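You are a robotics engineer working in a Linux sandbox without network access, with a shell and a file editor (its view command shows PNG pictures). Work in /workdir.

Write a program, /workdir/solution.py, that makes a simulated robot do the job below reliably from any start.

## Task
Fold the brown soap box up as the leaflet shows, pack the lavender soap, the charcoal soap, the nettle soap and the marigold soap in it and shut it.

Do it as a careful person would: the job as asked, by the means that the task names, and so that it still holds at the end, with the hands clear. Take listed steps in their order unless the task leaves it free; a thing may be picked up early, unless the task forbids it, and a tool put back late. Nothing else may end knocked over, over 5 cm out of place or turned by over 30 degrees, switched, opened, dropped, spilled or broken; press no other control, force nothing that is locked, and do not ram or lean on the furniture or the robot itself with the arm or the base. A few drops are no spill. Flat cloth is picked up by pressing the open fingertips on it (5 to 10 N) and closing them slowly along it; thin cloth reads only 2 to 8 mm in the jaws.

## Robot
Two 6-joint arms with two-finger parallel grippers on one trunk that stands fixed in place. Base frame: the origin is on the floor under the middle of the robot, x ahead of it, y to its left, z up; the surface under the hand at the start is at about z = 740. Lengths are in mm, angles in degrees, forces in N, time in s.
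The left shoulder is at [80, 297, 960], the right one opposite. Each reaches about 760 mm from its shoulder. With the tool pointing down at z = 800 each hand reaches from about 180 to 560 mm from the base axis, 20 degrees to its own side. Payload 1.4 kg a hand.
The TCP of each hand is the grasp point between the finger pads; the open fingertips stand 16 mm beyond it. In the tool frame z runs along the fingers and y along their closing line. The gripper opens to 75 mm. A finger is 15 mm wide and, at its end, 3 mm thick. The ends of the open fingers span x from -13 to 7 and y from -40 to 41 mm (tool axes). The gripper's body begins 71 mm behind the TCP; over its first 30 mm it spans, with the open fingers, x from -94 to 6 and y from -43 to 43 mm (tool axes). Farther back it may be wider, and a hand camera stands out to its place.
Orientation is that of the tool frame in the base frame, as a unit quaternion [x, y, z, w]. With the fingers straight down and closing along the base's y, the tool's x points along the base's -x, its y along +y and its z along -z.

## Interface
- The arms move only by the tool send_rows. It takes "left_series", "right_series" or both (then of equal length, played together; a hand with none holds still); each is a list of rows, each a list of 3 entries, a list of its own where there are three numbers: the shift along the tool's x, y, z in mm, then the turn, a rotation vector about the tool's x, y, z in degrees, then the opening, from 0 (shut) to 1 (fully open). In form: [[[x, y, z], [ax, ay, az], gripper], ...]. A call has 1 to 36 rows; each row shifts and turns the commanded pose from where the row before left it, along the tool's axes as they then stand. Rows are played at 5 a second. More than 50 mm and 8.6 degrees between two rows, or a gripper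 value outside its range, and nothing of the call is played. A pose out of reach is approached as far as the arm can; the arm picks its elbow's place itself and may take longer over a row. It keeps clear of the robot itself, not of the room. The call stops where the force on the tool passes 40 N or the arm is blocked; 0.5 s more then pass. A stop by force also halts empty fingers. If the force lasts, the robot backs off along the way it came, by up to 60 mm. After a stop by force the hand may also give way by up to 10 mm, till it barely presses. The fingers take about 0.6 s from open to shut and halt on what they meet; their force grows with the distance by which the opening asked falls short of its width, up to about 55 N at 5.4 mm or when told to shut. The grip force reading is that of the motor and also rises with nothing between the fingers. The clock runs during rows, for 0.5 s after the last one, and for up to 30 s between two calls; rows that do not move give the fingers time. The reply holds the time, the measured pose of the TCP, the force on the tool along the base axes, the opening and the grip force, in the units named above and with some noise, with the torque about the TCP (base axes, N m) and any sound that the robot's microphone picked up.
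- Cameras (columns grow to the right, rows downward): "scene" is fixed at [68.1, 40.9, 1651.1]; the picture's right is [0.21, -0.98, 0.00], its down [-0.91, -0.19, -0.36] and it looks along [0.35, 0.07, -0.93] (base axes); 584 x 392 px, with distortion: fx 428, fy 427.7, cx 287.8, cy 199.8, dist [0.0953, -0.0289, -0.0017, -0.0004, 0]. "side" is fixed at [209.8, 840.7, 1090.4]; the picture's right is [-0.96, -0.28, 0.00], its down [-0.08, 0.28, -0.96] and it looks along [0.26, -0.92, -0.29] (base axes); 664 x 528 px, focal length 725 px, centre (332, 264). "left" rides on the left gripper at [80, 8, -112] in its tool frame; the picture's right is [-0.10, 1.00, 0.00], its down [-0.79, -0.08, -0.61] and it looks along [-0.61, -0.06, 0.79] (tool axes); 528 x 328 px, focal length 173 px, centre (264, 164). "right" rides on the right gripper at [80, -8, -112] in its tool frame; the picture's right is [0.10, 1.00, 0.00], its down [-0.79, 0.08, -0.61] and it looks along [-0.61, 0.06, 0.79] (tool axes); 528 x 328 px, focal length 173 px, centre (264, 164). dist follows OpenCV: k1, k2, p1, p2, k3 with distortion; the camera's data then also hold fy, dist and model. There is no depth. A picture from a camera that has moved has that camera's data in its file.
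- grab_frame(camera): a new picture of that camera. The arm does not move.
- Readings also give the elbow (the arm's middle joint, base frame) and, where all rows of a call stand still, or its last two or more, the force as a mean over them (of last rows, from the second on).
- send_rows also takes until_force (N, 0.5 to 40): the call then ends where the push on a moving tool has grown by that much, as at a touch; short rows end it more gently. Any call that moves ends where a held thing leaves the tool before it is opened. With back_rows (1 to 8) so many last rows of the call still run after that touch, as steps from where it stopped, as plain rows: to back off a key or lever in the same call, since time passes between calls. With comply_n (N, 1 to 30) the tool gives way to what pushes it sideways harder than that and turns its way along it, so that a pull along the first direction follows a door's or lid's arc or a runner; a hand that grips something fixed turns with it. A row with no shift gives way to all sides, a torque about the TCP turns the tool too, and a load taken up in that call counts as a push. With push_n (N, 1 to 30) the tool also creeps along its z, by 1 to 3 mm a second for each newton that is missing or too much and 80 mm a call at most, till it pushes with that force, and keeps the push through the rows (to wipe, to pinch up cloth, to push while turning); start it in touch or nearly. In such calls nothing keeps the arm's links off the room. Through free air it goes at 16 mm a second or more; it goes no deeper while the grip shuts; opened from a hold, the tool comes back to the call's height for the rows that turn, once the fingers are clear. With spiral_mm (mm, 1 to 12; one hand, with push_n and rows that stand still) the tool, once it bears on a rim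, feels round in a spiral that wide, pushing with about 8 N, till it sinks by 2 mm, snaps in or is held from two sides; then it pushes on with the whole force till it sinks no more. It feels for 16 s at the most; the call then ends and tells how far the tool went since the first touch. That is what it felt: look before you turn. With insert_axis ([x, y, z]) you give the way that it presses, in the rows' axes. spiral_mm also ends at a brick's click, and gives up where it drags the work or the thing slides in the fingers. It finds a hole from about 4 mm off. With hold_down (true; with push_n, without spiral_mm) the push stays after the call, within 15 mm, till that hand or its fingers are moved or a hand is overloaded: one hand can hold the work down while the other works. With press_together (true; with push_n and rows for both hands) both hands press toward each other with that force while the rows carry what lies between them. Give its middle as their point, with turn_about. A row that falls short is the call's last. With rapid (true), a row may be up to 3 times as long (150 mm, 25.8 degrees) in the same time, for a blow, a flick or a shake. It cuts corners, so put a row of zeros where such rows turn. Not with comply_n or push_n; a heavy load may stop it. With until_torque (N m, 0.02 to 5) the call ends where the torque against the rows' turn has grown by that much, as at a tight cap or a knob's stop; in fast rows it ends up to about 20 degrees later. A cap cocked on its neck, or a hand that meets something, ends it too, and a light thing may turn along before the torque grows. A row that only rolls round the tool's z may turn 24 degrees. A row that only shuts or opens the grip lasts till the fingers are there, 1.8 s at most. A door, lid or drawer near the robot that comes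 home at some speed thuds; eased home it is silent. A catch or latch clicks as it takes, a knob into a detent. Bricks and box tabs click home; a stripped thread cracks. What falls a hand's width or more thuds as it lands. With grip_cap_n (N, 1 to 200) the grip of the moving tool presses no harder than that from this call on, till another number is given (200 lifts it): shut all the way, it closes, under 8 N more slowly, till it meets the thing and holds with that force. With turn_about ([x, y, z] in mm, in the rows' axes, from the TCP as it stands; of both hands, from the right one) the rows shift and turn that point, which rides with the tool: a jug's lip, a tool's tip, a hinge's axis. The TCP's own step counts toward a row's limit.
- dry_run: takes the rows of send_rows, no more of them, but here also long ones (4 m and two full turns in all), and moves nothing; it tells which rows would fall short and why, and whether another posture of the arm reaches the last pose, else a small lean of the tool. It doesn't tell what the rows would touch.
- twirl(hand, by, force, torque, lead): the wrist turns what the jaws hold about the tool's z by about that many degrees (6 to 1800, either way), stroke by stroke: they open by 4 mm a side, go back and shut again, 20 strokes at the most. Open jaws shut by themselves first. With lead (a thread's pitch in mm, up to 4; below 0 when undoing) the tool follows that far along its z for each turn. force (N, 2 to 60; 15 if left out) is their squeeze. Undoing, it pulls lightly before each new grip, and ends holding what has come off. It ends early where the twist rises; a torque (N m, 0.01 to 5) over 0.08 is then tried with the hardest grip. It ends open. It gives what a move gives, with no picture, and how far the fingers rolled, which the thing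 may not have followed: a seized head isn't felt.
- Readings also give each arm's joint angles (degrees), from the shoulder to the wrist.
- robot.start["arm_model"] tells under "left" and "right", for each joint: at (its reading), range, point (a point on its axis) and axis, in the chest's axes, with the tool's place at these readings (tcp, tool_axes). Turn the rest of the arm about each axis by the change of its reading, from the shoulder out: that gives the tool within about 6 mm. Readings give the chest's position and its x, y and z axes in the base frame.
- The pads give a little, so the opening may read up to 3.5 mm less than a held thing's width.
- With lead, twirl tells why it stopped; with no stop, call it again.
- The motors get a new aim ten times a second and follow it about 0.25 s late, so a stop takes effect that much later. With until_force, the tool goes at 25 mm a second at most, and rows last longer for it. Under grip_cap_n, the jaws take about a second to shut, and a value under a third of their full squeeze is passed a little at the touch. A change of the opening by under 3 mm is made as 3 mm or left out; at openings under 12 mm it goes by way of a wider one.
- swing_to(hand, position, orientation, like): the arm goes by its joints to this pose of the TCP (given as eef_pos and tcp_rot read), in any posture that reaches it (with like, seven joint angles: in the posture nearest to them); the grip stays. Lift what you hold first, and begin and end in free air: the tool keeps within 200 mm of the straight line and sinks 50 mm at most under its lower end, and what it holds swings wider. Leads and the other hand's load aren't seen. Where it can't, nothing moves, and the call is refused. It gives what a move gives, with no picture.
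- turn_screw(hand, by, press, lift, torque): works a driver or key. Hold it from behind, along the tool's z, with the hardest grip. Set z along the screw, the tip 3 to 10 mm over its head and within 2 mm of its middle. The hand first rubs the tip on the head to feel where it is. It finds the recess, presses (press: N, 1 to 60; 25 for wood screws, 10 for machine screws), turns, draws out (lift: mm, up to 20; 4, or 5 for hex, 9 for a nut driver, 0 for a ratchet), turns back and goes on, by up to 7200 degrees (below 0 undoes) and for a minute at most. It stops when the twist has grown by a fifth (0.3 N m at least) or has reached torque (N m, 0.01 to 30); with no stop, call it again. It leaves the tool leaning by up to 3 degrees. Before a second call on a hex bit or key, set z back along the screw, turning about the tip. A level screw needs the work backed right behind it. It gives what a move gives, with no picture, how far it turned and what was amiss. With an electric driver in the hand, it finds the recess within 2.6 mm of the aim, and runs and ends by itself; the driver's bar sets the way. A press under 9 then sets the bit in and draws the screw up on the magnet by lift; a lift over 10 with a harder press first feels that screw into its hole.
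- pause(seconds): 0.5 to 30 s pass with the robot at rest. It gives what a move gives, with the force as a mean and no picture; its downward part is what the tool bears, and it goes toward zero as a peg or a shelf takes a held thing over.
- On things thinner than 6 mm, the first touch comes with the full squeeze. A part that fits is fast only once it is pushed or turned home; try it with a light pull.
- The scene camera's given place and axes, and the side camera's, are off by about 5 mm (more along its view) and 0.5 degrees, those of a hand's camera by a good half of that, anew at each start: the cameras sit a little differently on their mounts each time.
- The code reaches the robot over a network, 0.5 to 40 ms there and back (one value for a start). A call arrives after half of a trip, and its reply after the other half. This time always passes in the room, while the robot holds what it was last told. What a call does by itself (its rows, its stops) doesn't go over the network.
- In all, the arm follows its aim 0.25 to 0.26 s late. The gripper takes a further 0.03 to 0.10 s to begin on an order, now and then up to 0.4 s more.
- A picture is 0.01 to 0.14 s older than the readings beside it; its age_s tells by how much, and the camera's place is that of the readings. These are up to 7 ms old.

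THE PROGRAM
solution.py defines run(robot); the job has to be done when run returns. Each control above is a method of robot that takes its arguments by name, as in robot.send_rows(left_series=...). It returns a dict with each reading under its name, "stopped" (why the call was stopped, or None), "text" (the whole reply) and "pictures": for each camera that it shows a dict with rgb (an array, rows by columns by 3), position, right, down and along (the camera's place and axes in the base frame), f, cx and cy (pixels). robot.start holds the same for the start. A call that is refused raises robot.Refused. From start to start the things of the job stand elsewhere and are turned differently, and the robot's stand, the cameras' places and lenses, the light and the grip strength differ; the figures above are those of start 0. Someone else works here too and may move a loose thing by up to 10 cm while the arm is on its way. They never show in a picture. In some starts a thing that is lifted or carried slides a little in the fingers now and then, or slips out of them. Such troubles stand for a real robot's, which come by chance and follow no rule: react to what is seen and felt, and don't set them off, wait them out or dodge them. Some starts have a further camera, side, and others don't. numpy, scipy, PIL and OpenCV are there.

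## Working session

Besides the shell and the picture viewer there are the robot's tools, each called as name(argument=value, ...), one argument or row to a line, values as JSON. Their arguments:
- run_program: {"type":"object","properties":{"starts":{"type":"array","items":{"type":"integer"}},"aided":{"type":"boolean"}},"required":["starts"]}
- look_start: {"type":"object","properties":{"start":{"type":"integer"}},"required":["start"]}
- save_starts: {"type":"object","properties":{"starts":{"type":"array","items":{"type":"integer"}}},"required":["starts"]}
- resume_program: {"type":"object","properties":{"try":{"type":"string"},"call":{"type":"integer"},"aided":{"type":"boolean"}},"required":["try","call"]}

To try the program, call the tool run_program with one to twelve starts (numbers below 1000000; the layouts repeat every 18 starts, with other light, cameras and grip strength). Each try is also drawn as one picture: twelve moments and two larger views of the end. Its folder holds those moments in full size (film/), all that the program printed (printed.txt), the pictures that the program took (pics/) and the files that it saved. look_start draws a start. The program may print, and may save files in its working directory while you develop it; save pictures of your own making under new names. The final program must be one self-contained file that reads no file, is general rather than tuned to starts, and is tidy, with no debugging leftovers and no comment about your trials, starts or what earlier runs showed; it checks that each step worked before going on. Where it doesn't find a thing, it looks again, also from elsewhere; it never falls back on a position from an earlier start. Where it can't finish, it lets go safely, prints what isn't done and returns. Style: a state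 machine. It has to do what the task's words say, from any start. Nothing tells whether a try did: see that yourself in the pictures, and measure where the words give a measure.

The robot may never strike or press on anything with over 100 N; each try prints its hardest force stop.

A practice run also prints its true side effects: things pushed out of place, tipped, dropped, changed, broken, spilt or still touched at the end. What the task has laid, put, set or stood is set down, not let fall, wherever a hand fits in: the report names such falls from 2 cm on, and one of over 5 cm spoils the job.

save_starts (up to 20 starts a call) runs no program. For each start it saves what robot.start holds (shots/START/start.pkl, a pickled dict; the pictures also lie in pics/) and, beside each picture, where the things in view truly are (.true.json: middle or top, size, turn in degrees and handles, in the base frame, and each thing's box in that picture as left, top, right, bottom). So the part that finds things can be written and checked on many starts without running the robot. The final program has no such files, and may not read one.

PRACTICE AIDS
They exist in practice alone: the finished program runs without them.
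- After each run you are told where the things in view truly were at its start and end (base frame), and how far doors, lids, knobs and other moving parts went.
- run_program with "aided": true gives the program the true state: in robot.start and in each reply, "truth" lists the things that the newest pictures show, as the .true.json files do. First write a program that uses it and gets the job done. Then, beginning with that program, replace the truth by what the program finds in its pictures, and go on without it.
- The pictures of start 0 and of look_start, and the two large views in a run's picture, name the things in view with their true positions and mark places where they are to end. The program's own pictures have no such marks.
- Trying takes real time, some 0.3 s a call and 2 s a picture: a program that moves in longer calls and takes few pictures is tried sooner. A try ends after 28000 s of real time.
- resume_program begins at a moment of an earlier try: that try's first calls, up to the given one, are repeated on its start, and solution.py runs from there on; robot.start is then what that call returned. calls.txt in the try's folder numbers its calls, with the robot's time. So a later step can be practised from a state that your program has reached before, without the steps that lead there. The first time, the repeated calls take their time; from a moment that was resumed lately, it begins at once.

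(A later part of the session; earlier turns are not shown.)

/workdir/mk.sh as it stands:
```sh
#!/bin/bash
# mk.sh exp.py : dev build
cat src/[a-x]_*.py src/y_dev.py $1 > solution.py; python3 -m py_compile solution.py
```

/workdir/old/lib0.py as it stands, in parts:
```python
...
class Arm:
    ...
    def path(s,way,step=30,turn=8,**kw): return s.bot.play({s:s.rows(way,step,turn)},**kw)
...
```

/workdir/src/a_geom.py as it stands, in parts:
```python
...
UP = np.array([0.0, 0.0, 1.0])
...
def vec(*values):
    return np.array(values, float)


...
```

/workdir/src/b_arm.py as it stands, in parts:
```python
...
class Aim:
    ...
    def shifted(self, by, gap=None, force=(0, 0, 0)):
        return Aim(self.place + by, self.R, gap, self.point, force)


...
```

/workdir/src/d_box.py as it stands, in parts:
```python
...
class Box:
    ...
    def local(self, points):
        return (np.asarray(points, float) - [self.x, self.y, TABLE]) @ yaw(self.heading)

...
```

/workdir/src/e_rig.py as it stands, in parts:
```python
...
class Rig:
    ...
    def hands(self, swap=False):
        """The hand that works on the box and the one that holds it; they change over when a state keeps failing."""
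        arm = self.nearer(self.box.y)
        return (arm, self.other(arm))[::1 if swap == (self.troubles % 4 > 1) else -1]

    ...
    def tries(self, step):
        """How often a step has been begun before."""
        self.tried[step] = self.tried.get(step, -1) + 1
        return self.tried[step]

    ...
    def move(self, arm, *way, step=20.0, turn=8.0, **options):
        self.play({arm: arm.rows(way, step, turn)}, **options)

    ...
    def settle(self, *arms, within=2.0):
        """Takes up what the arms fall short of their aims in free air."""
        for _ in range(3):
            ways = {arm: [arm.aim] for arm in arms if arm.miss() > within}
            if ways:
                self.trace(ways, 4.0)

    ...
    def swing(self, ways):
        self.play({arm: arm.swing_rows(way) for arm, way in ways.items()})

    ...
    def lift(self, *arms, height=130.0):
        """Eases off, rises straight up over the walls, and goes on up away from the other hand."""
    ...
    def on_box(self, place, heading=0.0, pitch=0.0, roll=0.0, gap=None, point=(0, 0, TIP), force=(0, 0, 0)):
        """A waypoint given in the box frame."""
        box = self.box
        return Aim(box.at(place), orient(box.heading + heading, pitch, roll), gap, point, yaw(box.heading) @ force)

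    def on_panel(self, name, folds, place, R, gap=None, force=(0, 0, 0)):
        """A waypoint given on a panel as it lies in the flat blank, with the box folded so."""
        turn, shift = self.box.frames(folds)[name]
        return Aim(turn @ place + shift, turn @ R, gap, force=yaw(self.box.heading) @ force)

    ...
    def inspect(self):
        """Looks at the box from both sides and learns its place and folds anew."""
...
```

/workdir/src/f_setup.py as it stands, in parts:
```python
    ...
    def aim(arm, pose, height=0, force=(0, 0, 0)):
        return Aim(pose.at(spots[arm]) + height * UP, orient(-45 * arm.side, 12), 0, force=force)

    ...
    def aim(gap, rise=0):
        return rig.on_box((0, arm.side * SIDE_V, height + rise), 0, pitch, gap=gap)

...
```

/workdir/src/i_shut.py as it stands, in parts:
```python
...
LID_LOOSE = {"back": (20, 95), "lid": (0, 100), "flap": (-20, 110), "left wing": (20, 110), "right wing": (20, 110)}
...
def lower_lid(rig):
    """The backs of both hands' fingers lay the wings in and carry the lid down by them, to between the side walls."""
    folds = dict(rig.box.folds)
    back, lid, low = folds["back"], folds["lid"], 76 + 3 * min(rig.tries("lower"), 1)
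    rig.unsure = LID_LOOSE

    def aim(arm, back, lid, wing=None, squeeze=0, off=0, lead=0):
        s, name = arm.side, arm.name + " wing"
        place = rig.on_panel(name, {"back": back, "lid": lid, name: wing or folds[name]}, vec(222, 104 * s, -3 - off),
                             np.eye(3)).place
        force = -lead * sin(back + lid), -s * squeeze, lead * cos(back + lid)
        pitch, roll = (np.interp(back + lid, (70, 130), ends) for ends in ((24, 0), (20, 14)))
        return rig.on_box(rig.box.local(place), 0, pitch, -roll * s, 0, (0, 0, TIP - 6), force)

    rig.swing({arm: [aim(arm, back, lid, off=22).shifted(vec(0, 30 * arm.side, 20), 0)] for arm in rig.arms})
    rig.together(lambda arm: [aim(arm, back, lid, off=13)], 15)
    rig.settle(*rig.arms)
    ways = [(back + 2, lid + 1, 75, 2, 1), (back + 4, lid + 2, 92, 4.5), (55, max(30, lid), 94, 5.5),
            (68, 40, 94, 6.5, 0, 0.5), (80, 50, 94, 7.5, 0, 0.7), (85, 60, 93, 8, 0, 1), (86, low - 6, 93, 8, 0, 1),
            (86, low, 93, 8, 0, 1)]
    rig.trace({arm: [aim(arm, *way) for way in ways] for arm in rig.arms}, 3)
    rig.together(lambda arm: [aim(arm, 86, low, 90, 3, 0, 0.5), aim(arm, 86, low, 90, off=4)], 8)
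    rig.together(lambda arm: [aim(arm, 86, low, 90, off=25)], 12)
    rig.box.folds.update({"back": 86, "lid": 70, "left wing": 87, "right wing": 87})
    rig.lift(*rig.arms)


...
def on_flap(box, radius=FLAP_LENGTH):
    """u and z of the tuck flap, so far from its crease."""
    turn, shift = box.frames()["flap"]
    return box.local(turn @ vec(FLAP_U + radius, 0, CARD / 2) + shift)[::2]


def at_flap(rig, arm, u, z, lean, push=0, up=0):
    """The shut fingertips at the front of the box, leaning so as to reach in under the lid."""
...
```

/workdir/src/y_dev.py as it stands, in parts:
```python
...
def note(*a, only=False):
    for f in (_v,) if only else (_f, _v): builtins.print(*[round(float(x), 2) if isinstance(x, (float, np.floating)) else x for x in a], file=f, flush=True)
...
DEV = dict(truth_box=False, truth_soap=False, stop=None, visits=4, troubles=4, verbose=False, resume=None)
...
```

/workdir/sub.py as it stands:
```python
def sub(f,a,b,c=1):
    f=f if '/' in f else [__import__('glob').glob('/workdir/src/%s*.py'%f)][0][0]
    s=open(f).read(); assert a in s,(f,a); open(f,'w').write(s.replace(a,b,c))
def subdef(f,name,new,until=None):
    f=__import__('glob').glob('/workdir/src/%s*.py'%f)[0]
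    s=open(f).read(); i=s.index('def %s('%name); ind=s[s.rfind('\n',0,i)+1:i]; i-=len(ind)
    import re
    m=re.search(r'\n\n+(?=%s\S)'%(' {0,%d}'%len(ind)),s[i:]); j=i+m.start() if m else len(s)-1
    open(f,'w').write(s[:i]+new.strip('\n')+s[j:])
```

```bash
cd /workdir; cat > e.py <<'E'
CAMS = lambda arm, n: ('side',) if arm.side > 0 or n == 1 else ()
DEV.update(troubles=2, resume=[('116_start153',617)], verbose=dict.fromkeys(('lower_lid',), CAMS), visits=5)
_begin = begin
def begin(robot, resume):
    rig, state = _begin(robot, resume); rig.tried['lower'] = 0; return rig, state
_lift = lift_lid
def lift_lid(rig):
    if rig.tries('pop'): return _lift(rig)
    arm = rig.hands()[0]
    (edge, height) = on_flap(rig.box)
    rig.unsure = LID_LOOSE
    rig.swing({arm: [at_flap(rig, arm, edge - 13, height + 55, 12)]})
    rig.move(arm, at_flap(rig, arm, edge - 13, height - 14, 12), step=15)
    rig.settle(arm)
    ways = (-82, height - 14, 32, 1.5), (-80, max(48, height - 10), 32, 1.5, 2), (-78, 61, 32, 1, 1), (-66, 100, 32, 1, 1)
    rig.move(arm, *[at_flap(rig, arm, *way) for way in ways], step=8)
    rig.move(arm, at_flap(rig, arm, -100, 100, 12), step=15)
    rig.box.folds["lid"] = 70
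    rig.lift(arm)
E
./mk.sh e.py
```

```text
(no output)
```

resume_program(
  try="116_start153",
  call=617,
  aided=true,
)

```text
start 153: the program ran to its end; ended at 1027 s after 49 calls; force stops 0; side effects: none; picture: runs/119_start153/film.png
truly, at the start (base frame, mm): brown soap box middle [374.0, 34.0, 741.0], turned -86.0 degrees; lavender soap middle [606.0, 240.0, 752.0], turned -57.0 degrees; brown soap box inside top [376.0, 34.0, 743.0], turned -86.0 degrees; charcoal soap middle [328.0, 259.0, 752.0], turned 31.0 degrees; nettle soap middle [359.0, -174.0, 752.0], turned 147.0 degrees; marigold soap middle [561.0, -206.0, 752.0], turned 85.0 degrees; brown soap box right front ear middle [287.0, -84.0, 741.0], turned to 0.0 degrees (shut 90.0, open 0.0); brown soap box right side middle [382.0, -77.0, 741.0], turned to 0.0 degrees (shut 90.0, open 0.0); brown soap box front wall middle [280.0, 27.0, 741.0], turned to -0.0 degrees (shut 90.0, open 0.0); brown soap box wall top middle [258.0, 25.0, 741.0], turned to -0.0 degrees (shut 90.0, open 0.0); brown soap box inner wall middle [235.0, 24.0, 741.0], turned to -0.0 degrees (shut 90.0, open 0.0); brown soap box right back ear middle [475.0, -70.0, 741.0], turned to 0.0 degrees (shut 90.0, open 0.0); brown soap box back wall middle [467.0, 41.0, 741.0], turned to -0.0 degrees (shut 90.0, open 0.0); brown soap box left front ear middle [271.0, 138.0, 741.0], turned to 0.0 degrees (shut 90.0, open 0.0); brown soap box left side middle [366.0, 145.0, 741.0], turned to 0.0 degrees (shut 90.0, open 0.0); brown soap box right lid wing middle [566.0, -54.0, 741.0], turned to 0.0 degrees (shut 90.0, open 0.0)
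truly, at the end (base frame, mm): brown soap box middle [351.0, 10.0, 741.0], turned -91.0 degrees; brown soap box inside top [352.0, 10.0, 743.0], turned -91.0 degrees; charcoal soap middle [327.0, 54.0, 755.0], turned -91.0 degrees; marigold soap middle [326.0, -31.0, 755.0], turned -90.0 degrees; gift crate middle [408.0, 450.0, 756.0], turned -90.0 degrees; brown soap box left side middle [353.0, 101.0, 761.0], turned to 89.9 degrees (shut 90.0, open 0.0); brown soap box left lid wing middle [357.0, 97.0, 766.0], turned to 87.1 degrees (shut 90.0, open 0.0); brown soap box right side middle [349.0, -82.0, 761.0], turned to 89.8 degrees (shut 90.0, open 0.0); brown soap box right lid wing middle [353.0, -78.0, 766.0], turned to 87.1 degrees (shut 90.0, open 0.0); brown soap box wall top middle [280.0, 11.0, 781.0], turned to 88.2 degrees (shut 90.0, open 0.0); brown soap box lid flap middle [288.0, 11.0, 766.0], turned to 86.9 degrees (shut 90.0, open 0.0); brown soap box inner wall middle [284.0, 11.0, 762.0], turned to 90.8 degrees (shut 90.0, open 0.0); brown soap box front wall middle [276.0, 11.0, 761.0], turned to 89.2 degrees (shut 90.0, open 0.0); brown soap box lid middle [357.0, 10.0, 781.0], turned to 92.5 degrees (shut 90.0, open 0.0); brown soap box back wall middle [426.0, 8.0, 761.0], turned to 87.4 degrees (shut 90.0, open 0.0)
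truly, parts that move: brown soap box right front ear turns from 90 (shut) to 0 (open) degrees: 0 at the start, 0 to 0 on the way, 0 at the end; brown soap box right side turns from 90 (shut) to 0 (open) degrees: 0 at the start, 0 to 90.8 on the way, 89.8 at the end; brown soap box front wall turns from 90 (shut) to 0 (open) degrees: -0 at the start, -0 to 89.2 on the way, 89.2 at the end; brown soap box wall top turns from 90 (shut) to 0 (open) degrees: -0 at the start, -0 to 88.2 on the way, 88.2 at the end; brown soap box inner wall turns from 90 (shut) to 0 (open) degrees: -0 at the start, -0 to 90.8 on the way, 90.8 at the end; brown soap box right back ear turns from 90 (shut) to 0 (open) degrees: 0 at the start, 0 to 0 on the way, 0 at the end; brown soap box back wall turns from 90 (shut) to 0 (open) degrees: -0 at the start, -0 to 90.6 on the way, 87.4 at the end; brown soap box left front ear turns from 90 (shut) to 0 (open) degrees: 0 at the start, 0 to 0 on the way, 0 at the end
```

```bash
cd /workdir; d=$(ls -d runs/119*); cat $d/out.txt; grep -n "" $d/verb.txt | sed -n '/lower_lid/,$p' | head -70 | cut -c1-190
```

```text
resume ('116_start153', 617) 5.04
 > lift_lid 618
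   T 359,10,-4 F=89 T=88 I=91 B=83 L=65 FL=54 LS=90 LFE=90 LBE=90 LW=88 RS=90 RFE=90 RBE=90 RW=87  
 > tuck_flap 631
   T 354,14,-1 B=87 L=92 FL=87  ERR LW-17
END 666 t 1013.0 real 128.06 clicks 0
```

```bash
cd /workdir; sed -i 's/(-66, 100, 32, 1, 1)/(-66, 100, 32, 1, 1), (-45, 135, 32, 1, 1), (-15, 160, 32, 1, 1)/; s/at_flap(rig, arm, -100, 100, 12), step=15/at_flap(rig, arm, -100, 160, 12), step=15/' e.py; ./mk.sh e.py
```

```text
(no output)
```

resume_program(
  try="116_start153",
  call=617,
  aided=true,
)

```text
start 153: the program ran to its end; ended at 1065 s after 86 calls; force stops 0; side effects: none; picture: runs/120_start153/film.png
truly, at the start (base frame, mm): brown soap box middle [374.0, 34.0, 741.0], turned -86.0 degrees; lavender soap middle [606.0, 240.0, 752.0], turned -57.0 degrees; brown soap box inside top [376.0, 34.0, 743.0], turned -86.0 degrees; charcoal soap middle [328.0, 259.0, 752.0], turned 31.0 degrees; nettle soap middle [359.0, -174.0, 752.0], turned 147.0 degrees; marigold soap middle [561.0, -206.0, 752.0], turned 85.0 degrees; brown soap box right front ear middle [287.0, -84.0, 741.0], turned to 0.0 degrees (shut 90.0, open 0.0); brown soap box right side middle [382.0, -77.0, 741.0], turned to 0.0 degrees (shut 90.0, open 0.0); brown soap box front wall middle [280.0, 27.0, 741.0], turned to -0.0 degrees (shut 90.0, open 0.0); brown soap box wall top middle [258.0, 25.0, 741.0], turned to -0.0 degrees (shut 90.0, open 0.0); brown soap box inner wall middle [235.0, 24.0, 741.0], turned to -0.0 degrees (shut 90.0, open 0.0); brown soap box right back ear middle [475.0, -70.0, 741.0], turned to 0.0 degrees (shut 90.0, open 0.0); brown soap box back wall middle [467.0, 41.0, 741.0], turned to -0.0 degrees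 (shut 90.0, open 0.0); brown soap box left front ear middle [271.0, 138.0, 741.0], turned to 0.0 degrees (shut 90.0, open 0.0); brown soap box left side middle [366.0, 145.0, 741.0], turned to 0.0 degrees (shut 90.0, open 0.0); brown soap box right lid wing middle [566.0, -54.0, 741.0], turned to 0.0 degrees (shut 90.0, open 0.0)
truly, at the end (base frame, mm): brown soap box middle [338.0, 10.0, 741.0], turned -94.0 degrees; lavender soap middle [370.0, 48.0, 755.0], turned -90.0 degrees; brown soap box inside top [339.0, 10.0, 743.0], turned -94.0 degrees; charcoal soap middle [314.0, 53.0, 755.0], turned -93.0 degrees; marigold soap middle [309.0, -31.0, 755.0], turned -92.0 degrees; gift crate middle [408.0, 450.0, 756.0], turned -90.0 degrees; brown soap box left side middle [344.0, 102.0, 761.0], turned to 90.3 degrees (shut 90.0, open 0.0); brown soap box left lid wing middle [348.0, 98.0, 765.0], turned to 87.2 degrees (shut 90.0, open 0.0); brown soap box right side middle [332.0, -81.0, 761.0], turned to 89.9 degrees (shut 90.0, open 0.0); brown soap box right lid wing middle [336.0, -77.0, 765.0], turned to 87.1 degrees (shut 90.0, open 0.0); brown soap box wall top middle [267.0, 15.0, 781.0], turned to 88.2 degrees (shut 90.0, open 0.0); brown soap box lid flap middle [275.0, 15.0, 764.0], turned to 86.0 degrees (shut 90.0, open 0.0); brown soap box inner wall middle [271.0, 15.0, 762.0], turned to 90.8 degrees (shut 90.0, open 0.0); brown soap box front wall middle [263.0, 15.0, 761.0], turned to 89.2 degrees (shut 90.0, open 0.0); brown soap box lid middle [344.0, 10.0, 780.0], turned to 93.4 degrees (shut 90.0, open 0.0); brown soap box back wall middle [413.0, 5.0, 761.0], turned to 87.2 degrees (shut 90.0, open 0.0)
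truly, parts that move: brown soap box right front ear turns from 90 (shut) to 0 (open) degrees: 0 at the start, 0 to 0 on the way, 0 at the end; brown soap box right side turns from 90 (shut) to 0 (open) degrees: 0 at the start, 0 to 91.6 on the way, 89.9 at the end; brown soap box front wall turns from 90 (shut) to 0 (open) degrees: -0 at the start, -0 to 89.2 on the way, 89.2 at the end; brown soap box wall top turns from 90 (shut) to 0 (open) degrees: -0 at the start, -0 to 88.2 on the way, 88.2 at the end; brown soap box inner wall turns from 90 (shut) to 0 (open) degrees: -0 at the start, -0 to 90.8 on the way, 90.8 at the end; brown soap box right back ear turns from 90 (shut) to 0 (open) degrees: 0 at the start, 0 to 95.6 on the way, 94.6 at the end; brown soap box back wall turns from 90 (shut) to 0 (open) degrees: -0 at the start, -0 to 90.6 on the way, 87.2 at the end; brown soap box left front ear turns from 90 (shut) to 0 (open) degrees: 0 at the start, 0 to 0 on the way, 0 at the end
```

```bash
cd /workdir; d=$(ls -d runs/120*); cat $d/out.txt; cat $d/verb.txt | sed -n '/lower_lid/,$p' | head -75 | cut -c1-190
```

```text
resume ('116_start153', 617) 5.04
 > lift_lid 618
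   T 359,10,-4 F=89 T=88 I=91 B=47 L=38 FL=54 LS=90 LFE=90 LBE=90 LW=57 RS=89 RFE=90 RBE=90 RW=56  
 > lower_lid 630
   T 345,11,-5 B=83 L=69 LBE=94 LW=89 RBE=95 RW=88  
 > tuck_flap 667
   T 341,14,-4 B=87 L=93 FL=86  
END 703 t 1054.5 real 181.03 clicks 0
 > lower_lid 630
  l 632 109,148,157  tip 105,149,155 rot 0,0,0 F 1,0,0 w0.0 [BW=47 LBE=90 LLW=57 LS=90 L=38 LF=54 RBE=90 RLW=56 RS=89 WT=88 box=356,6,741/-4/0]
  r 632 113,-148,157  tip 110,-152,158 rot 0,0,0 F -4,-2,-1 w0.0 
  l 634 106,111,137  tip 103,110,139 rot -1,0,0 F -1,1,0 w0.0 []
  r 634 106,-111,137  tip 106,-112,141 rot 0,0,0 F 1,0,1 w0.0 
  l 636 106,111,137  tip 105,110,134 rot 0,0,0 F -3,0,0 w0.0 []
  r 636 106,-111,137  tip 105,-111,136 rot 0,0,0 F -4,-2,-1 w0.0 
  l 638 106,111,137  tip 105,110,136 rot 0,0,0 F -2,1,0 w0.0 []
  l 640 89,96,139 0,-2,0 tip 89,96,135 rot 0,0,0 F 4,1,0 w0.0 [BW=49 LLW=70 L=40 RLW=69]
  r 640 89,-96,139 0,2,0 tip 93,-97,137 rot -1,-1,0 F 8,0,0 w0.0 
  l 642 80,90,139 0,-4,0 tip 77,91,136 rot 0,0,0 F -2,5,0 w0.0 [BW=54 LLW=89 L=41 RLW=84 box=356,7,741/-3/0]
  r 642 80,-90,139 0,4,0 tip 82,-91,136 rot 0,0,0 F 4,-5,0 w0.0 
  l 644 67,89,139 0,-5,0 tip 65,89,137 rot 0,0,0 F 6,4,0 w0.0 [BW=60 LLW=91 L=39 RLW=87 box=352,9,741/-5/0]
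  r 644 67,-89,139 0,5,0 tip 64,-90,138 rot 0,0,0 F 5,-4,0 w0.0 
  l 646 38,89,135 0,-6,0 tip 39,89,135 rot 0,0,0 F 7,4,-1 w0.0 [BW=66 LLW=93 box=339,11,741/-6/0]
  r 646 38,-89,135 0,6,0 tip 35,-89,136 rot 0,1,0 F 8,-1,0 w0.0 
  l 648 -3,89,112 -1,-7,0 tip -3,91,115 rot 0,0,-1 F -1,8,2 w0.0 [BW=71 LLW=90 L=55 box=339,11,742/-6/0]
  r 648 -3,-89,112 -1,8,0 tip 3,-88,118 rot 1,-2,0 F -4,-11,0 w0.0 
  l 650 -22,90,88 -1,-8,-1 tip -28,90,94 rot 0,2,0 F 6,10,4 w0.0 [IW=91 LBE=105 LS=91 L=63 RBE=95 RLW=92 RS=92 box=339,10,741/-6/0]
  r 650 -22,-90,88 -1,8,-1 tip -22,-87,91 rot 1,0,-1 F 5,-7,2 w0.0 
  l 652 -31,90,63 0,-8,-1 tip -34,91,75 rot -1,1,0 F 0,12,8 w0.0 [LBE=111 LLW=93 LS=92 L=65 RBE=94 RLW=90 box=340,9,741/-6/0]
  r 652 -31,-90,63 0,8,-1 tip -30,-89,71 rot 1,0,0 F -3,-14,8 w0.0 
  l 654 -33,90,51 0,-8,-1 tip -42,92,54 rot 0,2,-1 F -3,12,11 w0.0 [LBE=103 LLW=98 L=68 RBE=96 RLW=89 RS=91 box=341,8,741/-5/0]
  r 654 -33,-90,51 0,8,-1 tip -38,-90,55 rot 0,1,1 F 1,-10,4 w0.0 
  l 656 -33,95,52  tip -39,95,48 rot 0,1,0 F -2,1,1 w0.0 [LBE=94 LLW=89 L=69 RBE=95 RLW=88 box=342,7,741/-5/0]
  r 656 -33,-95,52  tip -38,-96,52 rot 0,1,0 F -2,-2,0 w0.0 
  l 658 -33,116,52  tip -36,114,47 rot 0,0,0 F 2,-1,-1 w0.0 []
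  r 658 -33,-116,52  tip -34,-117,52 rot 0,0,0 F 3,1,-1 w0.0 
  l 660 -35,151,130  tip -39,150,123 rot 0,0,0 F 1,-1,-2 w0.0 []
  r 660 -30,-151,130  tip -32,-152,129 rot 0,0,0 F -4,-1,-2 w0.0 
   T 345,11,-5 B=83 L=69 LBE=94 LW=89 RBE=95 RW=88  
 > tuck_flap 667
  r 668 58,-22,112  tip 57,-25,115 rot 0,0,0 F 0,0,0 w0.0 
  r 669 58,-22,65  tip 59,-23,70 rot 0,0,0 F -1,0,2 w0.0 
  l 670 -87,22,131  tip -89,24,129 rot 0,0,0 F -3,3,0 w0.0 
  l 671 -87,22,81  tip -89,22,81 rot 0,0,0 F 0,1,2 w0.0 
  l 672 -87,22,81  tip -88,23,78 rot 0,0,0 F -4,2,0 w0.0 
  r 672 58,-22,65  tip 59,-23,64 rot 0,0,0 F 6,4,-2 w0.0 
  l 673 -87,22,81  tip -87,22,80 rot 0,0,0 F -3,2,0 w0.0 
  r 673 58,-22,65  tip 57,-22,63 rot 0,0,0 F -3,-2,0 w0.0 
  r 674 58,-22,65  tip 58,-21,66 rot 0,0,0 F -1,-2,0 w0.0 
  r 675 58,-22,57 -2,0,-4 tip 54,-24,61 rot 0,1,0 F 3,0,5 w0.0 
  l 675 -75,22,81 1,0,0 tip -71,21,83 rot 0,-1,0 F -2,1,0 w0.0 
  r 676 58,-22,57 -3,0,-6 tip 53,-24,60 rot 0,1,0 F 4,0,7 w0.0 
  l 676 -70,22,75 2,0,0 tip -67,21,77 rot -1,0,0 F -1,0,1 w0.0 
  r 677 58,-22,57 -4,0,-7 tip 52,-25,60 rot 0,1,0 F 1,-1,8 w0.0 
  l 677 -65,22,71 3,0,1 tip -62,21,71 rot 0,0,0 F 1,-1,-1 w0.0 
  r 678 58,-22,57 -4,0,-8 tip 51,-25,59 rot 0,2,0 F 0,-2,9 w0.0 
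  l 678 -59,22,68 4,0,1 tip -58,21,69 rot 0,0,0 F -2,-1,-2 w0.0 
  r 679 58,-22,57 -5,0,-9 tip 51,-25,59 rot 0,2,0 F 5,0,9 w0.0 
  l 679 -55,22,66 4,0,1 tip -56,21,68 rot 0,0,0 F -2,0,-1 w0.0 
  r 680 58,-22,57 -5,0,-9 tip 51,-25,59 rot 0,2,0 F 4,0,10 w0.0 
  l 680 -55,22,66 4,0,1 tip -54,21,67 rot 0,0,0 F -1,-3,0 w0.0 
  l 681 -54,22,54 4,0,0 tip -51,21,56 rot 0,-1,0 F -2,0,2 w0.0 
  l 682 -54,22,45 4,0,-2 tip -52,21,46 rot -1,-1,0 F -2,-1,0 w0.0 
  l 683 -54,22,39 4,0,-2 tip -52,21,39 rot 0,-1,0 F -2,1,1 w0.0 
  l 684 -54,22,35 4,0,-2 tip -52,21,36 rot 0,-1,0 F -3,0,1 w0.0 
  l 685 -58,22,35 2,0,-2 tip -55,20,35 rot 0,-1,0 F 1,0,1 w0.0 
  r 686 12,-22,95  tip 10,-25,94 rot 0,1,0 F 3,2,-1 w0.0 
  r 687 3,-22,57 0,0,-3 tip 3,-28,64 rot -1,0,-1 F -1,-4,8 w0.0 
  r 688 3,-22,57 0,0,-6 tip 3,-28,62 rot -1,0,-1 F 1,-2,9 w0.0 
  r 689 3,-22,57 0,0,-9 tip 2,-29,58 rot -1,0,0 F 0,-3,10 w0.0 
  r 690 3,-22,57 0,0,-12 tip 2,-29,57 rot -1,0,-1 F 3,0,12 w0.0 
  r 691 3,-22,57 0,0,-15 tip 2,-30,56 rot -1,1,-1 F 1,-2,16 w0.0 
  r 692 3,-22,56 0,0,-6 tip 3,-28,58 rot -1,0,-1 F 1,-3,9 w0.0 
  l 693 -59,22,38  tip -57,21,36 rot 0,-1,0 F 1,-2,-7 w0.0 
  l 694 -90,22,72  tip -94,23,68 rot 0,0,0 F 1,-2,-2 w0.0 
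  r 695 2,-22,45 0,0,-4 tip -2,-27,45 rot -1,1,0 F 1,0,4 w0.0 
  l 696 -93,57,130  tip -95,55,127 rot 0,-1,0 F 0,-2,-2 w0.0 
  r 696 5,-57,130  tip 3,-58,128 rot 0,0,0 F 0,1,-1 w0.0 
   T 341,14,-4 B=87 L=93 FL=86  
END 703 t 1054.5 real 181.03 clicks 0
```

```bash
cd /workdir; cat >> e.py <<'E'
    rig.inspect()
    rig.unsure = LID_LOOSE
    def on(arm, back, lid, off=0):
        place = rig.on_panel('lid', {'back': back, 'lid': lid}, vec(205, 0, -3 - off), np.eye(3)).place
        return rig.on_box(rig.box.local(place), 0, 0, -28 * arm.side, 0)
    rig.swing({arm: [on(arm, 47, 38, 30).shifted(60 * UP, 0)]})
    rig.move(arm, on(arm, 47, 38, 20))
    rig.move(arm, on(arm, 55, 42), on(arm, 70, 50), on(arm, 82, 62), on(arm, 86, 76), on(arm, 86, 88), step=12)
    rig.move(arm, on(arm, 82, 62, 5), on(arm, 70, 50, 10), on(arm, 50, 42, 25), on(arm, 45, 35, 30))
    rig.box.folds.update({"back": 86, "lid": 70, "left wing": 87, "right wing": 87})
    rig.lift(arm, height=230)
DEV['verbose'] = dict.fromkeys(('fold_wing',), lambda arm, n: ('side',) if n == 1 else ())
E
./mk.sh e.py
```

```text
(no output)
```

resume_program(
  try="116_start153",
  call=617,
  aided=true,
)

```text
start 153: the program ran to its end; ended at 1343 s after 257 calls; force stops 0; side effects: none; picture: runs/121_start153/film.png
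truly, at the start (base frame, mm): brown soap box middle [374.0, 34.0, 741.0], turned -86.0 degrees; lavender soap middle [606.0, 240.0, 752.0], turned -57.0 degrees; brown soap box inside top [376.0, 34.0, 743.0], turned -86.0 degrees; charcoal soap middle [328.0, 259.0, 752.0], turned 31.0 degrees; nettle soap middle [359.0, -174.0, 752.0], turned 147.0 degrees; marigold soap middle [561.0, -206.0, 752.0], turned 85.0 degrees; brown soap box right front ear middle [287.0, -84.0, 741.0], turned to 0.0 degrees (shut 90.0, open 0.0); brown soap box right side middle [382.0, -77.0, 741.0], turned to 0.0 degrees (shut 90.0, open 0.0); brown soap box front wall middle [280.0, 27.0, 741.0], turned to -0.0 degrees (shut 90.0, open 0.0); brown soap box wall top middle [258.0, 25.0, 741.0], turned to -0.0 degrees (shut 90.0, open 0.0); brown soap box inner wall middle [235.0, 24.0, 741.0], turned to -0.0 degrees (shut 90.0, open 0.0); brown soap box right back ear middle [475.0, -70.0, 741.0], turned to 0.0 degrees (shut 90.0, open 0.0); brown soap box back wall middle [467.0, 41.0, 741.0], turned to -0.0 degrees (shut 90.0, open 0.0); brown soap box left front ear middle [271.0, 138.0, 741.0], turned to 0.0 degrees (shut 90.0, open 0.0); brown soap box left side middle [366.0, 145.0, 741.0], turned to 0.0 degrees (shut 90.0, open 0.0); brown soap box right lid wing middle [566.0, -54.0, 741.0], turned to 0.0 degrees (shut 90.0, open 0.0)
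truly, at the end (base frame, mm): brown soap box middle [358.0, 5.0, 741.0], turned -89.0 degrees; lavender soap middle [390.0, 55.0, 755.0], turned -86.0 degrees; brown soap box inside top [360.0, 5.0, 743.0], turned -89.0 degrees; charcoal soap middle [329.0, 55.0, 755.0], turned -97.0 degrees; nettle soap middle [395.0, -26.0, 755.0], turned -90.0 degrees; marigold soap middle [334.0, -27.0, 755.0], turned -89.0 degrees; gift crate middle [408.0, 450.0, 756.0], turned -90.0 degrees; brown soap box left side middle [357.0, 97.0, 761.0], turned to 88.8 degrees (shut 90.0, open 0.0); brown soap box left lid wing middle [450.0, 102.0, 833.0], turned to 53.1 degrees (shut 90.0, open 0.0); brown soap box right side middle [359.0, -86.0, 761.0], turned to 90.5 degrees (shut 90.0, open 0.0); brown soap box right lid wing middle [452.0, -89.0, 833.0], turned to 56.2 degrees (shut 90.0, open 0.0); brown soap box left back ear middle [427.0, 76.0, 761.0], turned to 92.5 degrees (shut 90.0, open 0.0); brown soap box right back ear middle [429.0, -63.0, 761.0], turned to 92.4 degrees (shut 90.0, open 0.0); brown soap box wall top middle [287.0, 4.0, 781.0], turned to 88.0 degrees (shut 90.0, open 0.0); brown soap box lid flap middle [448.0, 6.0, 909.0], turned to 50.0 degrees (shut 90.0, open 0.0); brown soap box inner wall middle [291.0, 4.0, 762.0], turned to 90.9 degrees (shut 90.0, open 0.0)
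truly, parts that move: brown soap box right front ear turns from 90 (shut) to 0 (open) degrees: 0 at the start, 0 to 0 on the way, 0 at the end; brown soap box right side turns from 90 (shut) to 0 (open) degrees: 0 at the start, 0 to 90.9 on the way, 90.5 at the end; brown soap box front wall turns from 90 (shut) to 0 (open) degrees: -0 at the start, -0 to 89.2 on the way, 89.2 at the end; brown soap box wall top turns from 90 (shut) to 0 (open) degrees: -0 at the start, -0 to 88.2 on the way, 88 at the end; brown soap box inner wall turns from 90 (shut) to 0 (open) degrees: -0 at the start, -0 to 90.9 on the way, 90.9 at the end; brown soap box right back ear turns from 90 (shut) to 0 (open) degrees: 0 at the start, 0 to 92.5 on the way, 92.4 at the end; brown soap box back wall turns from 90 (shut) to 0 (open) degrees: -0 at the start, -0 to 90.6 on the way, 31.8 at the end; brown soap box left front ear turns from 90 (shut) to 0 (open) degrees: 0 at the start, 0 to 0 on the way, 0 at the end
```

```bash
cd /workdir; d=$(ls -d runs/121*); cat $d/out.txt; cat $d/verb.txt | sed -n '/fold_wing/,$p' | head -60 | cut -c1-190
```

```text
resume ('116_start153', 617) 5.04
 > lift_lid 618
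   T 359,10,-3 F=89 T=88 I=91 B=47 L=38 FL=54 LS=89 LFE=90 LBE=90 LW=57 RS=89 RFE=90 RBE=90 RW=56  
   T 287,18,-4 LW=52 RW=52  
   T 287,18,-4   
 > shift_box 647 362
   T 364,7,-0   
 > lower_lid 665
   T 347,-1,-1 L=48 FL=50 LW=12 RW=14  
 > fold_wing 687 left
   T 348,0,-1 LW=54  
 > fold_wing 719 right
   T 349,-1,-1 B=48 L=42 RW=55  
 > lower_lid 749
   T 340,-7,-2 L=58 LW=7 RW=8  
 > shift_box 770 362
  l 776 0,91,30  tip 13,70,45 rot -5,-3,0 F -2,0,12 w0.0 
  r 776 -39,-325,175  tip -39,-325,178 rot 0,0,0 F 1,-1,0 w75.0 
## TROUBLE 779 folding_wings no card between the fingers
   T 344,-35,-13 B=24 FL=64  
 > shift_box 791 362
   T 360,9,1   
 > fold_wing 806 left
   T 360,9,1 B=32 FL=52 LW=55  
 > fold_wing 838 right
   T 361,9,1 RW=56  
GAVE UP folding_wings
 > fold_wing 687 left
  r 688 -24,-48,90  tip -24,-51,93 rot 0,0,0 F 0,0,0 w0.0 
  l 688 89,170,147  tip 85,172,145 rot 0,0,0 F -1,1,-1 w74.6 
  r 690 -24,-48,27 0,0,-20 tip -26,-53,29 rot -1,0,-1 F 1,-1,22 w0.0 [BW=48 FW=89 IW=91 LLW=12 LS=89 L=49 RBE=90 RLW=14 RS=89 WT=88 box=345,-5,741/-1/0]
  l 692 81,96,101  tip 78,96,99 rot 0,0,0 F -7,-1,1 w74.6 [LBE=90]
  l 694 81,96,101  tip 80,96,102 rot 0,0,0 F -1,0,0 w74.6 []
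  l 696 129,93,82  tip 126,92,84 rot 0,0,0 F -5,-1,-2 w8.0 [BW=33 LLW=8 L=38 LF=51 box=345,-4,741/-1/0]
  l 698 129,93,82  tip 129,92,83 rot 0,0,0 F -2,1,3 w8.0 [BW=32 L=37]
  l 701 124,90,84  tip 124,90,83 rot 0,-1,0 F 6,-2,-3 w2.0 [BW=25 LLW=59 L=49]
  l 703 123,84,84  tip 123,86,85 rot 0,0,0 F -3,9,1 w2.2 [BW=27 LLW=112 L=46 LF=44]
  l 705 124,90,84  tip 124,91,85 rot 0,-1,1 F -1,0,-1 w2.0 [BW=28 LLW=55 LF=50]
  l 707 94,90,96  tip 93,91,96 rot 0,-1,0 F 3,0,4 w2.0 [LLW=54 L=49]
  l 710 47,122,115  tip 45,121,111 rot 0,0,0 F 4,-2,-6 w20.0 [BW=45]
  r 712 -23,-83,130  tip -26,-84,130 rot 0,0,0 F 0,1,-2 w0.0 []
  l 713 -63,330,175  tip -68,330,169 rot 0,0,0 F 5,-2,-1 w75.0 
  r 713 -52,-330,175  tip -52,-329,174 rot 0,0,0 F 0,0,0 w74.9 
   T 348,0,-1 LW=54  
 > fold_wing 719 right
  l 720 -24,48,90  tip -28,49,88 rot 0,0,0 F 0,0,0 w0.0 
  r 720 94,-170,147  tip 94,-173,150 rot 0,-1,0 F 6,-2,0 w74.9 
  l 722 -24,48,27 0,0,-20 tip -26,49,29 rot -1,0,0 F -3,4,24 w0.0 []
  r 724 81,-96,101  tip 79,-97,105 rot 0,0,0 F -1,0,2 w74.9 []
  r 726 81,-96,101  tip 81,-96,102 rot 0,0,0 F -2,0,1 w74.9 []
  r 728 129,-93,84  tip 128,-94,82 rot 0,0,0 F -5,1,1 w8.6 [BW=32 L=37 RLW=8]
  r 731 123,-90,85  tip 122,-91,85 rot 0,1,0 F 1,1,1 w2.0 [BW=30 L=43 RLW=59 box=346,-5,741/-1/0]
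  r 733 123,-84,85  tip 121,-87,86 rot 0,1,0 F -3,-6,1 w2.0 [BW=34 L=39 LF=41 RLW=112]
  r 735 123,-90,85  tip 120,-90,88 rot 0,0,0 F 0,0,1 w2.0 [BW=35 LF=50 RLW=55]
  r 737 96,-90,96  tip 94,-91,97 rot 0,1,0 F 1,0,4 w2.0 [L=42]
  r 740 50,-122,117  tip 50,-123,119 rot 0,0,0 F 4,2,-5 w20.0 [BW=48]
  l 742 -24,83,130  tip -29,83,123 rot 0,0,0 F -6,0,-1 w0.0 []
  l 743 -62,329,175  tip -64,328,170 rot 0,0,0 F 2,0,0 w75.0 
  r 743 -53,-331,175  tip -55,-330,175 rot 1,0,0 F -5,2,-3 w75.0 
   T 349,-1,-1 B=48 L=42 RW=55  
 > lower_lid 749
  l 750 104,148,158  tip 98,150,155 rot 0,0,0 F -4,1,-1 w0.0 
  r 750 105,-148,158  tip 103,-151,161 rot 0,0,0 F -9,-1,-2 w0.0 
  l 751 99,111,138  tip 96,111,138 rot 0,0,0 F 0,0,0 w0.0 
  r 751 99,-111,138  tip 98,-112,144 rot 0,0,0 F 1,1,1 w0.0 
  l 752 99,111,138  tip 96,111,136 rot 0,0,0 F -3,1,-1 w0.0 
  r 752 99,-111,138  tip 97,-111,136 rot 0,0,0 F -3,-1,0 w0.0 
  l 753 99,111,138  tip 98,110,137 rot 0,0,0 F -1,2,0 w0.0 
  r 753 99,-111,138  tip 100,-112,138 rot 0,0,0 F 6,3,0 w0.0 
  l 754 79,96,138 0,-2,0 tip 78,94,134 rot -1,0,0 F 2,0,0 w0.0 
  r 754 79,-96,138 0,2,0 tip 81,-92,137 rot 0,0,1 F 8,0,-1 w0.0 
  l 755 70,90,138 0,-4,0 tip 70,75,139 rot -2,-1,-1 F -4,2,-2 w0.0 
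  r 755 70,-90,138 0,4,0 tip 69,-74,143 rot 3,0,1 F 3,1,0 w0.0 
  l 756 62,89,138 0,-6,0 tip 64,75,142 rot -3,-1,-1 F -5,4,-2 w0.0 
  r 756 62,-89,138 0,6,0 tip 64,-80,141 rot 2,0,0 F 0,0,-1 w0.0 
  l 757 38,89,135 0,-7,0 tip 39,77,139 rot -3,0,0 F 1,0,0 w0.0 
  r 757 38,-89,135 0,6,0 tip 39,-78,139 rot 2,0,0 F 3,0,0 w0.0 
  l 758 -3,89,112 -1,-8,0 tip 5,77,118 rot -3,-2,0 F -1,3,1 w0.0 
  r 758 -3,-89,112 -1,8,0 tip 1,-76,120 rot 4,-1,0 F -5,-2,0 w0.0 
  l 759 -22,90,88 -1,-8,-1 tip -14,76,93 rot -4,-2,0 F 6,-1,2 w0.0 
  r 759 -22,-90,88 -1,8,-1 tip -19,-73,94 rot 4,-1,0 F 4,2,0 w0.0 
  l 760 -31,90,63 0,-8,-1 tip -22,75,72 rot -4,-2,0 F 1,3,5 w0.0 
  r 760 -31,-90,63 0,8,-1 tip -25,-72,72 rot 4,-1,1 F 1,0,2 w0.0 
  l 761 -33,90,51 0,-8,-1 tip -24,73,65 rot -4,-2,0 F -1,2,7 w0.0 
  r 761 -33,-90,51 0,8,-1 tip -27,-72,64 rot 4,-1,0 F -1,-1,6 w0.0 
  l 762 -33,95,52  tip -23,76,63 rot -4,-2,0 F 2,-4,5 w0.0 
  r 762 -33,-95,52  tip -26,-78,63 rot 4,-1,0 F 1,4,2 w0.0 
```

```bash
cd /workdir; grep -n "wing" src/d_box.py; grep -n "END_U\s*[,=]\|FLAP_U\s*[,=]" src/d_box.py | head; sed -n 46,103p src/e_rig.py; grep -n "def orient" -A8 src/a_geom.py; sed -n '/lower_lid 665/,/fold_wing/p' runs/121_start153/verb.txt | head -22
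```

```text
52:                ("wing", "lid", HALF_BLANK[16:22], 0, WING_V, (side, 0, 0))):
6:SIDE_V, END_U, EAR_U, WALL = 91.4, 74.1, 70.8, 39.3
7:TOP_U, INNER_U, LID_U, FLAP_U, WING_V = -113.4, -120.3, 113.4, 251.0, 86.3
38:        "base": (None, [(-END_U, 0), (-END_U, 90), (END_U, 90), (END_U, 0)], 0, 0),
39:        "front": ("base", [(TOP_U, 0), (TOP_U, 88.7), (-END_U, 88.7), (-END_U, 0)], -END_U, 1),
42:        "back": ("base", [(END_U, 0), (END_U, 88.7), (LID_U, 88.7), (LID_U, 0)], END_U, -1),
43:        "lid": ("back", [(LID_U, 0), (LID_U, WING_V), (FLAP_U, WING_V), (FLAP_U, 0)], LID_U, -1),
44:        "flap": ("lid", [(FLAP_U, 0)] + HALF_BLANK[-3:], FLAP_U, -1)}
101:    return bearing(u - END_U, z - CARD / 2)
    def take(self, reply):
        self.reply = reply
        self.clicks += sum(line.count("click") for line in reply["text"].split("\n") if line.startswith("heard"))
        for arm in self.arms:
            arm.read(reply)

    def send(self, series, options):
        """One call. If it ends only because card sprang out of the fingers, it gives the row where that was."""
        self.take(self.robot.send_rows(**{arm.name + "_series": rows for arm, rows in series.items()}, **options))
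        stopped, short = self.reply["stopped"], re.search(r"out of reach.*?row (\d+)", self.reply["text"])
        for arm in self.arms:
            if stopped:
                arm.sent = arm.motor_pose
            elif short and arm in series:
                arm.sent = arm.trail[min(int(short[1]), len(arm.trail)) - 1]
        if stopped and "left the tool" in stopped and not self.laden:
            return int(re.search(r"\d+", stopped)[0])
        if stopped or "out of reach" in self.reply["text"]:
            raise Trouble(stopped or "a pose is out of reach")
        return 0

    def allows(self, arm, *way):
        """Whether the robot finds that the arm can swing through the waypoints from where it is."""
        ghost = copy.copy(arm)
        series = ghost.series(ghost.swing_rows(way)[:36])
        return "every row is in reach" in self.robot.dry_run(**{arm.name + "_series": series})["text"]

    def play(self, plans, again=3, **options):
        """Plays rows for one arm or both; it is trouble if they do not all run."""
        count = max(len(rows) for rows in plans.values())
        plans = {arm: rows + rows[-1:] * (count - len(rows)) for arm, rows in plans.items()}
        for first in range(0, count, 36):
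            row = self.send({arm: arm.series(rows[first:first + 36]) for arm, rows in plans.items()}, options)
            if row and not again:
                raise Trouble("the move keeps being cut short")
            if row:
                left = {arm: plans[arm][first + row - 1:] if arm in plans else arm.rows([arm.aim]) for arm in self.arms}
                return self.play({arm: rows[:1] * 2 + rows for arm, rows in left.items()}, again - 1, **options)

    def move(self, arm, *way, step=20.0, turn=8.0, **options):
        self.play({arm: arm.rows(way, step, turn)}, **options)

    def together(self, way, step=20.0):
        """Moves both arms through the waypoints that way(arm) gives."""
        self.play({arm: arm.rows(way(arm), step) for arm in self.arms})

    def trace(self, ways, limit, step=15.0):
        """Goes through waypoints one call each, leaning on the soft joints by up to limit N."""
        for aims in zip(*ways.values()):
            self.play({arm: arm.rows([aim.trimmed(arm.corrected(limit))], step) for arm, aim in zip(ways, aims)})

    def settle(self, *arms, within=2.0):
        """Takes up what the arms fall short of their aims in free air."""
        for _ in range(3):
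            ways = {arm: [arm.aim] for arm in arms if arm.miss() > within}
            if ways:
                self.trace(ways, 4.0)

60:def orient(heading, pitch=0.0, roll=0.0):
61-    """Tool pointing down, its slanted side (-x) toward the heading.
62-
63-    The fingertips lead along the heading by pitch, and to its left by roll.
64-    """
65-    return yaw(heading) @ rot([0, -pitch, 0]) @ rot([roll, 0, 0]) @ np.diag([-1.0, 1.0, -1.0])
66-
67-
68-UPPER_ARM, FOREARM, WRIST = 264.0, vec(-60, 0, 245), 74.0
 > lower_lid 665
  l 666 111,148,158  tip 106,151,156 rot 0,1,0 F 0,0,0 w0.0 
  r 666 110,-148,158  tip 107,-150,160 rot 0,0,0 F -8,-2,-2 w0.0 
  l 667 105,111,139  tip 103,112,140 rot 0,0,0 F 8,-1,1 w0.0 
  r 667 104,-111,139  tip 104,-112,143 rot 0,0,0 F 0,0,1 w0.0 
  l 668 105,111,139  tip 103,112,137 rot 0,0,0 F -3,1,1 w0.0 
  r 668 104,-111,139  tip 104,-111,139 rot 0,0,0 F -4,-2,0 w0.0 
  l 669 105,111,139  tip 104,111,137 rot 0,0,0 F -3,0,0 w0.0 
  l 670 105,111,139  tip 103,110,137 rot 0,0,0 F -6,2,-3 w0.0 
  l 671 83,96,139 0,-2,0 tip 83,95,136 rot 0,0,0 F -7,2,-1 w0.0 
  r 671 83,-96,139 0,2,0 tip 86,-94,137 rot 0,0,0 F 8,3,0 w0.0 
  l 672 74,90,139 0,-4,0 tip 76,87,139 rot -1,-1,0 F 8,4,-1 w0.0 
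  r 672 74,-90,139 0,4,0 tip 74,-89,138 rot 0,0,0 F 6,-3,1 w0.0 
  l 673 68,89,140 0,-6,0 tip 65,74,141 rot -2,-1,-2 F 3,-1,-1 w0.0 
  r 673 68,-89,140 0,6,0 tip 61,-73,143 rot 2,1,2 F 1,0,0 w0.0 
  l 674 38,89,135 0,-6,0 tip 42,72,141 rot -4,-1,0 F 6,-2,1 w0.0 
  r 674 38,-89,135 0,6,0 tip 44,-75,143 rot 3,-1,0 F 5,1,1 w0.0 
  l 675 -3,89,112 -1,-8,0 tip 4,74,121 rot -4,-2,0 F 0,0,0 w0.0 
  r 675 -3,-89,112 -1,8,0 tip 4,-74,121 rot 4,-2,0 F 6,2,0 w0.0 
  l 676 -22,90,88 -1,-8,-1 tip -18,74,95 rot -4,-1,0 F 3,1,3 w0.0 
  r 676 -22,-90,88 -1,8,-1 tip -15,-71,94 rot 4,-1,0 F 4,1,0 w0.0 
  l 677 -31,90,63 0,-8,-1 tip -28,74,71 rot -4,-1,0 F 0,3,5 w0.0 
```

```bash
cd /workdir; sed -n 8,16p src/d_box.py; python3 - <<'E'
import sys; sys.path.insert(0,'/workdir')
from sub import *
sub('i_','''    folds = dict(rig.box.folds)
    back, lid, low = folds["back"], folds["lid"], 76 + 3 * min(rig.tries("lower"), 1)
''','''    folds, again = dict(rig.box.folds), min(rig.tries("lower"), 1)
    back, lid, low = folds["back"], folds["lid"], 76 + 3 * again
''')
sub('i_','''        s, name = arm.side, arm.name + " wing"
        place = rig.on_panel(name, {"back": back, "lid": lid, name: wing or folds[name]}, vec(222, 104 * s, -3 - off),
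                             np.eye(3)).place
''','''        s, name = arm.side, arm.name + " wing"
        v = 104 + again * np.interp(back + lid, (125, 155), (9, 0))  # a lid that has been down gives way more easily
        place = rig.on_panel(name, {"back": back, "lid": lid, name: wing or folds[name]}, vec(222, v * s, -3 - off),
                             np.eye(3)).place
''')
E
cat > e.py <<'E'
CAMS = lambda arm, n: ('side',) if arm.side > 0 and 25 < rig_().box.local(arm.aim.place)[0] < 100 and arm.aim.force.any() else ()
rig_ = lambda: SPY[0].rig
DEV.update(troubles=1, resume=[('116_start153',617)], verbose=dict.fromkeys(('lower_lid',), CAMS), visits=9)
_begin = begin
def begin(robot, resume):
    rig, state = _begin(robot, resume); rig.tried['lower'] = 0; return rig, state
def pop(rig):
    arm = rig.hands()[0]
    (edge, height) = on_flap(rig.box)
    rig.unsure = LID_LOOSE
    rig.swing({arm: [at_flap(rig, arm, edge - 13, height + 55, 12)]})
    rig.move(arm, at_flap(rig, arm, edge - 13, height - 14, 12), step=15)
    rig.settle(arm)
    ways = (edge + 4, height - 14, 32, 1.5), (edge + 8, max(61, height), 32, 1, 1), (-66, 100, 32, 1, 1), (-45, 135, 32, 1, 1), (-15, 160, 32, 1, 1)
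    rig.move(arm, *[at_flap(rig, arm, *way) for way in ways], step=8)
    rig.move(arm, at_flap(rig, arm, -100, 160, 12), step=15)
    rig.box.folds.update({"back": 47, "lid": 42, "left wing": 56, "right wing": 56})
    rig.lift(arm)
_tucking = tucking
def tucking(rig):
    if rig.tries('pop') >= 4: raise Abort
    note(' > pop'); pop(rig); rig.inspect(); return lowering_lid
def fold_wing(rig, arm): raise Abort
E
./mk.sh e.py
```

```text
# The left half of the flat blank's outline, from the inner wall to the tuck flap.
HALF_BLANK = [(-157.5, 0), (-157.5, 32), (-160.5, 33), (-160.5, 67), (-157.5, 68), (-157.5, 85.9), (-121.4, 88.7),
              (-121.4, 118.7), (-101.5, 128.7), (-71, 128.7), (-71, 130.7), (71, 130.7), (71, 128.7),
              (97.5, 128.7), (117.3, 118.7), (117.3, 86.3), (119.2, 86.3), (126.2, 100.3), (139.3, 110.4),
              (154.4, 118), (233.5, 118), (245.3, 87.1), (251, 86.3), (251, 82.6), (282.8, 70.4), (282.8, 0)]


def mirrored(half):
```

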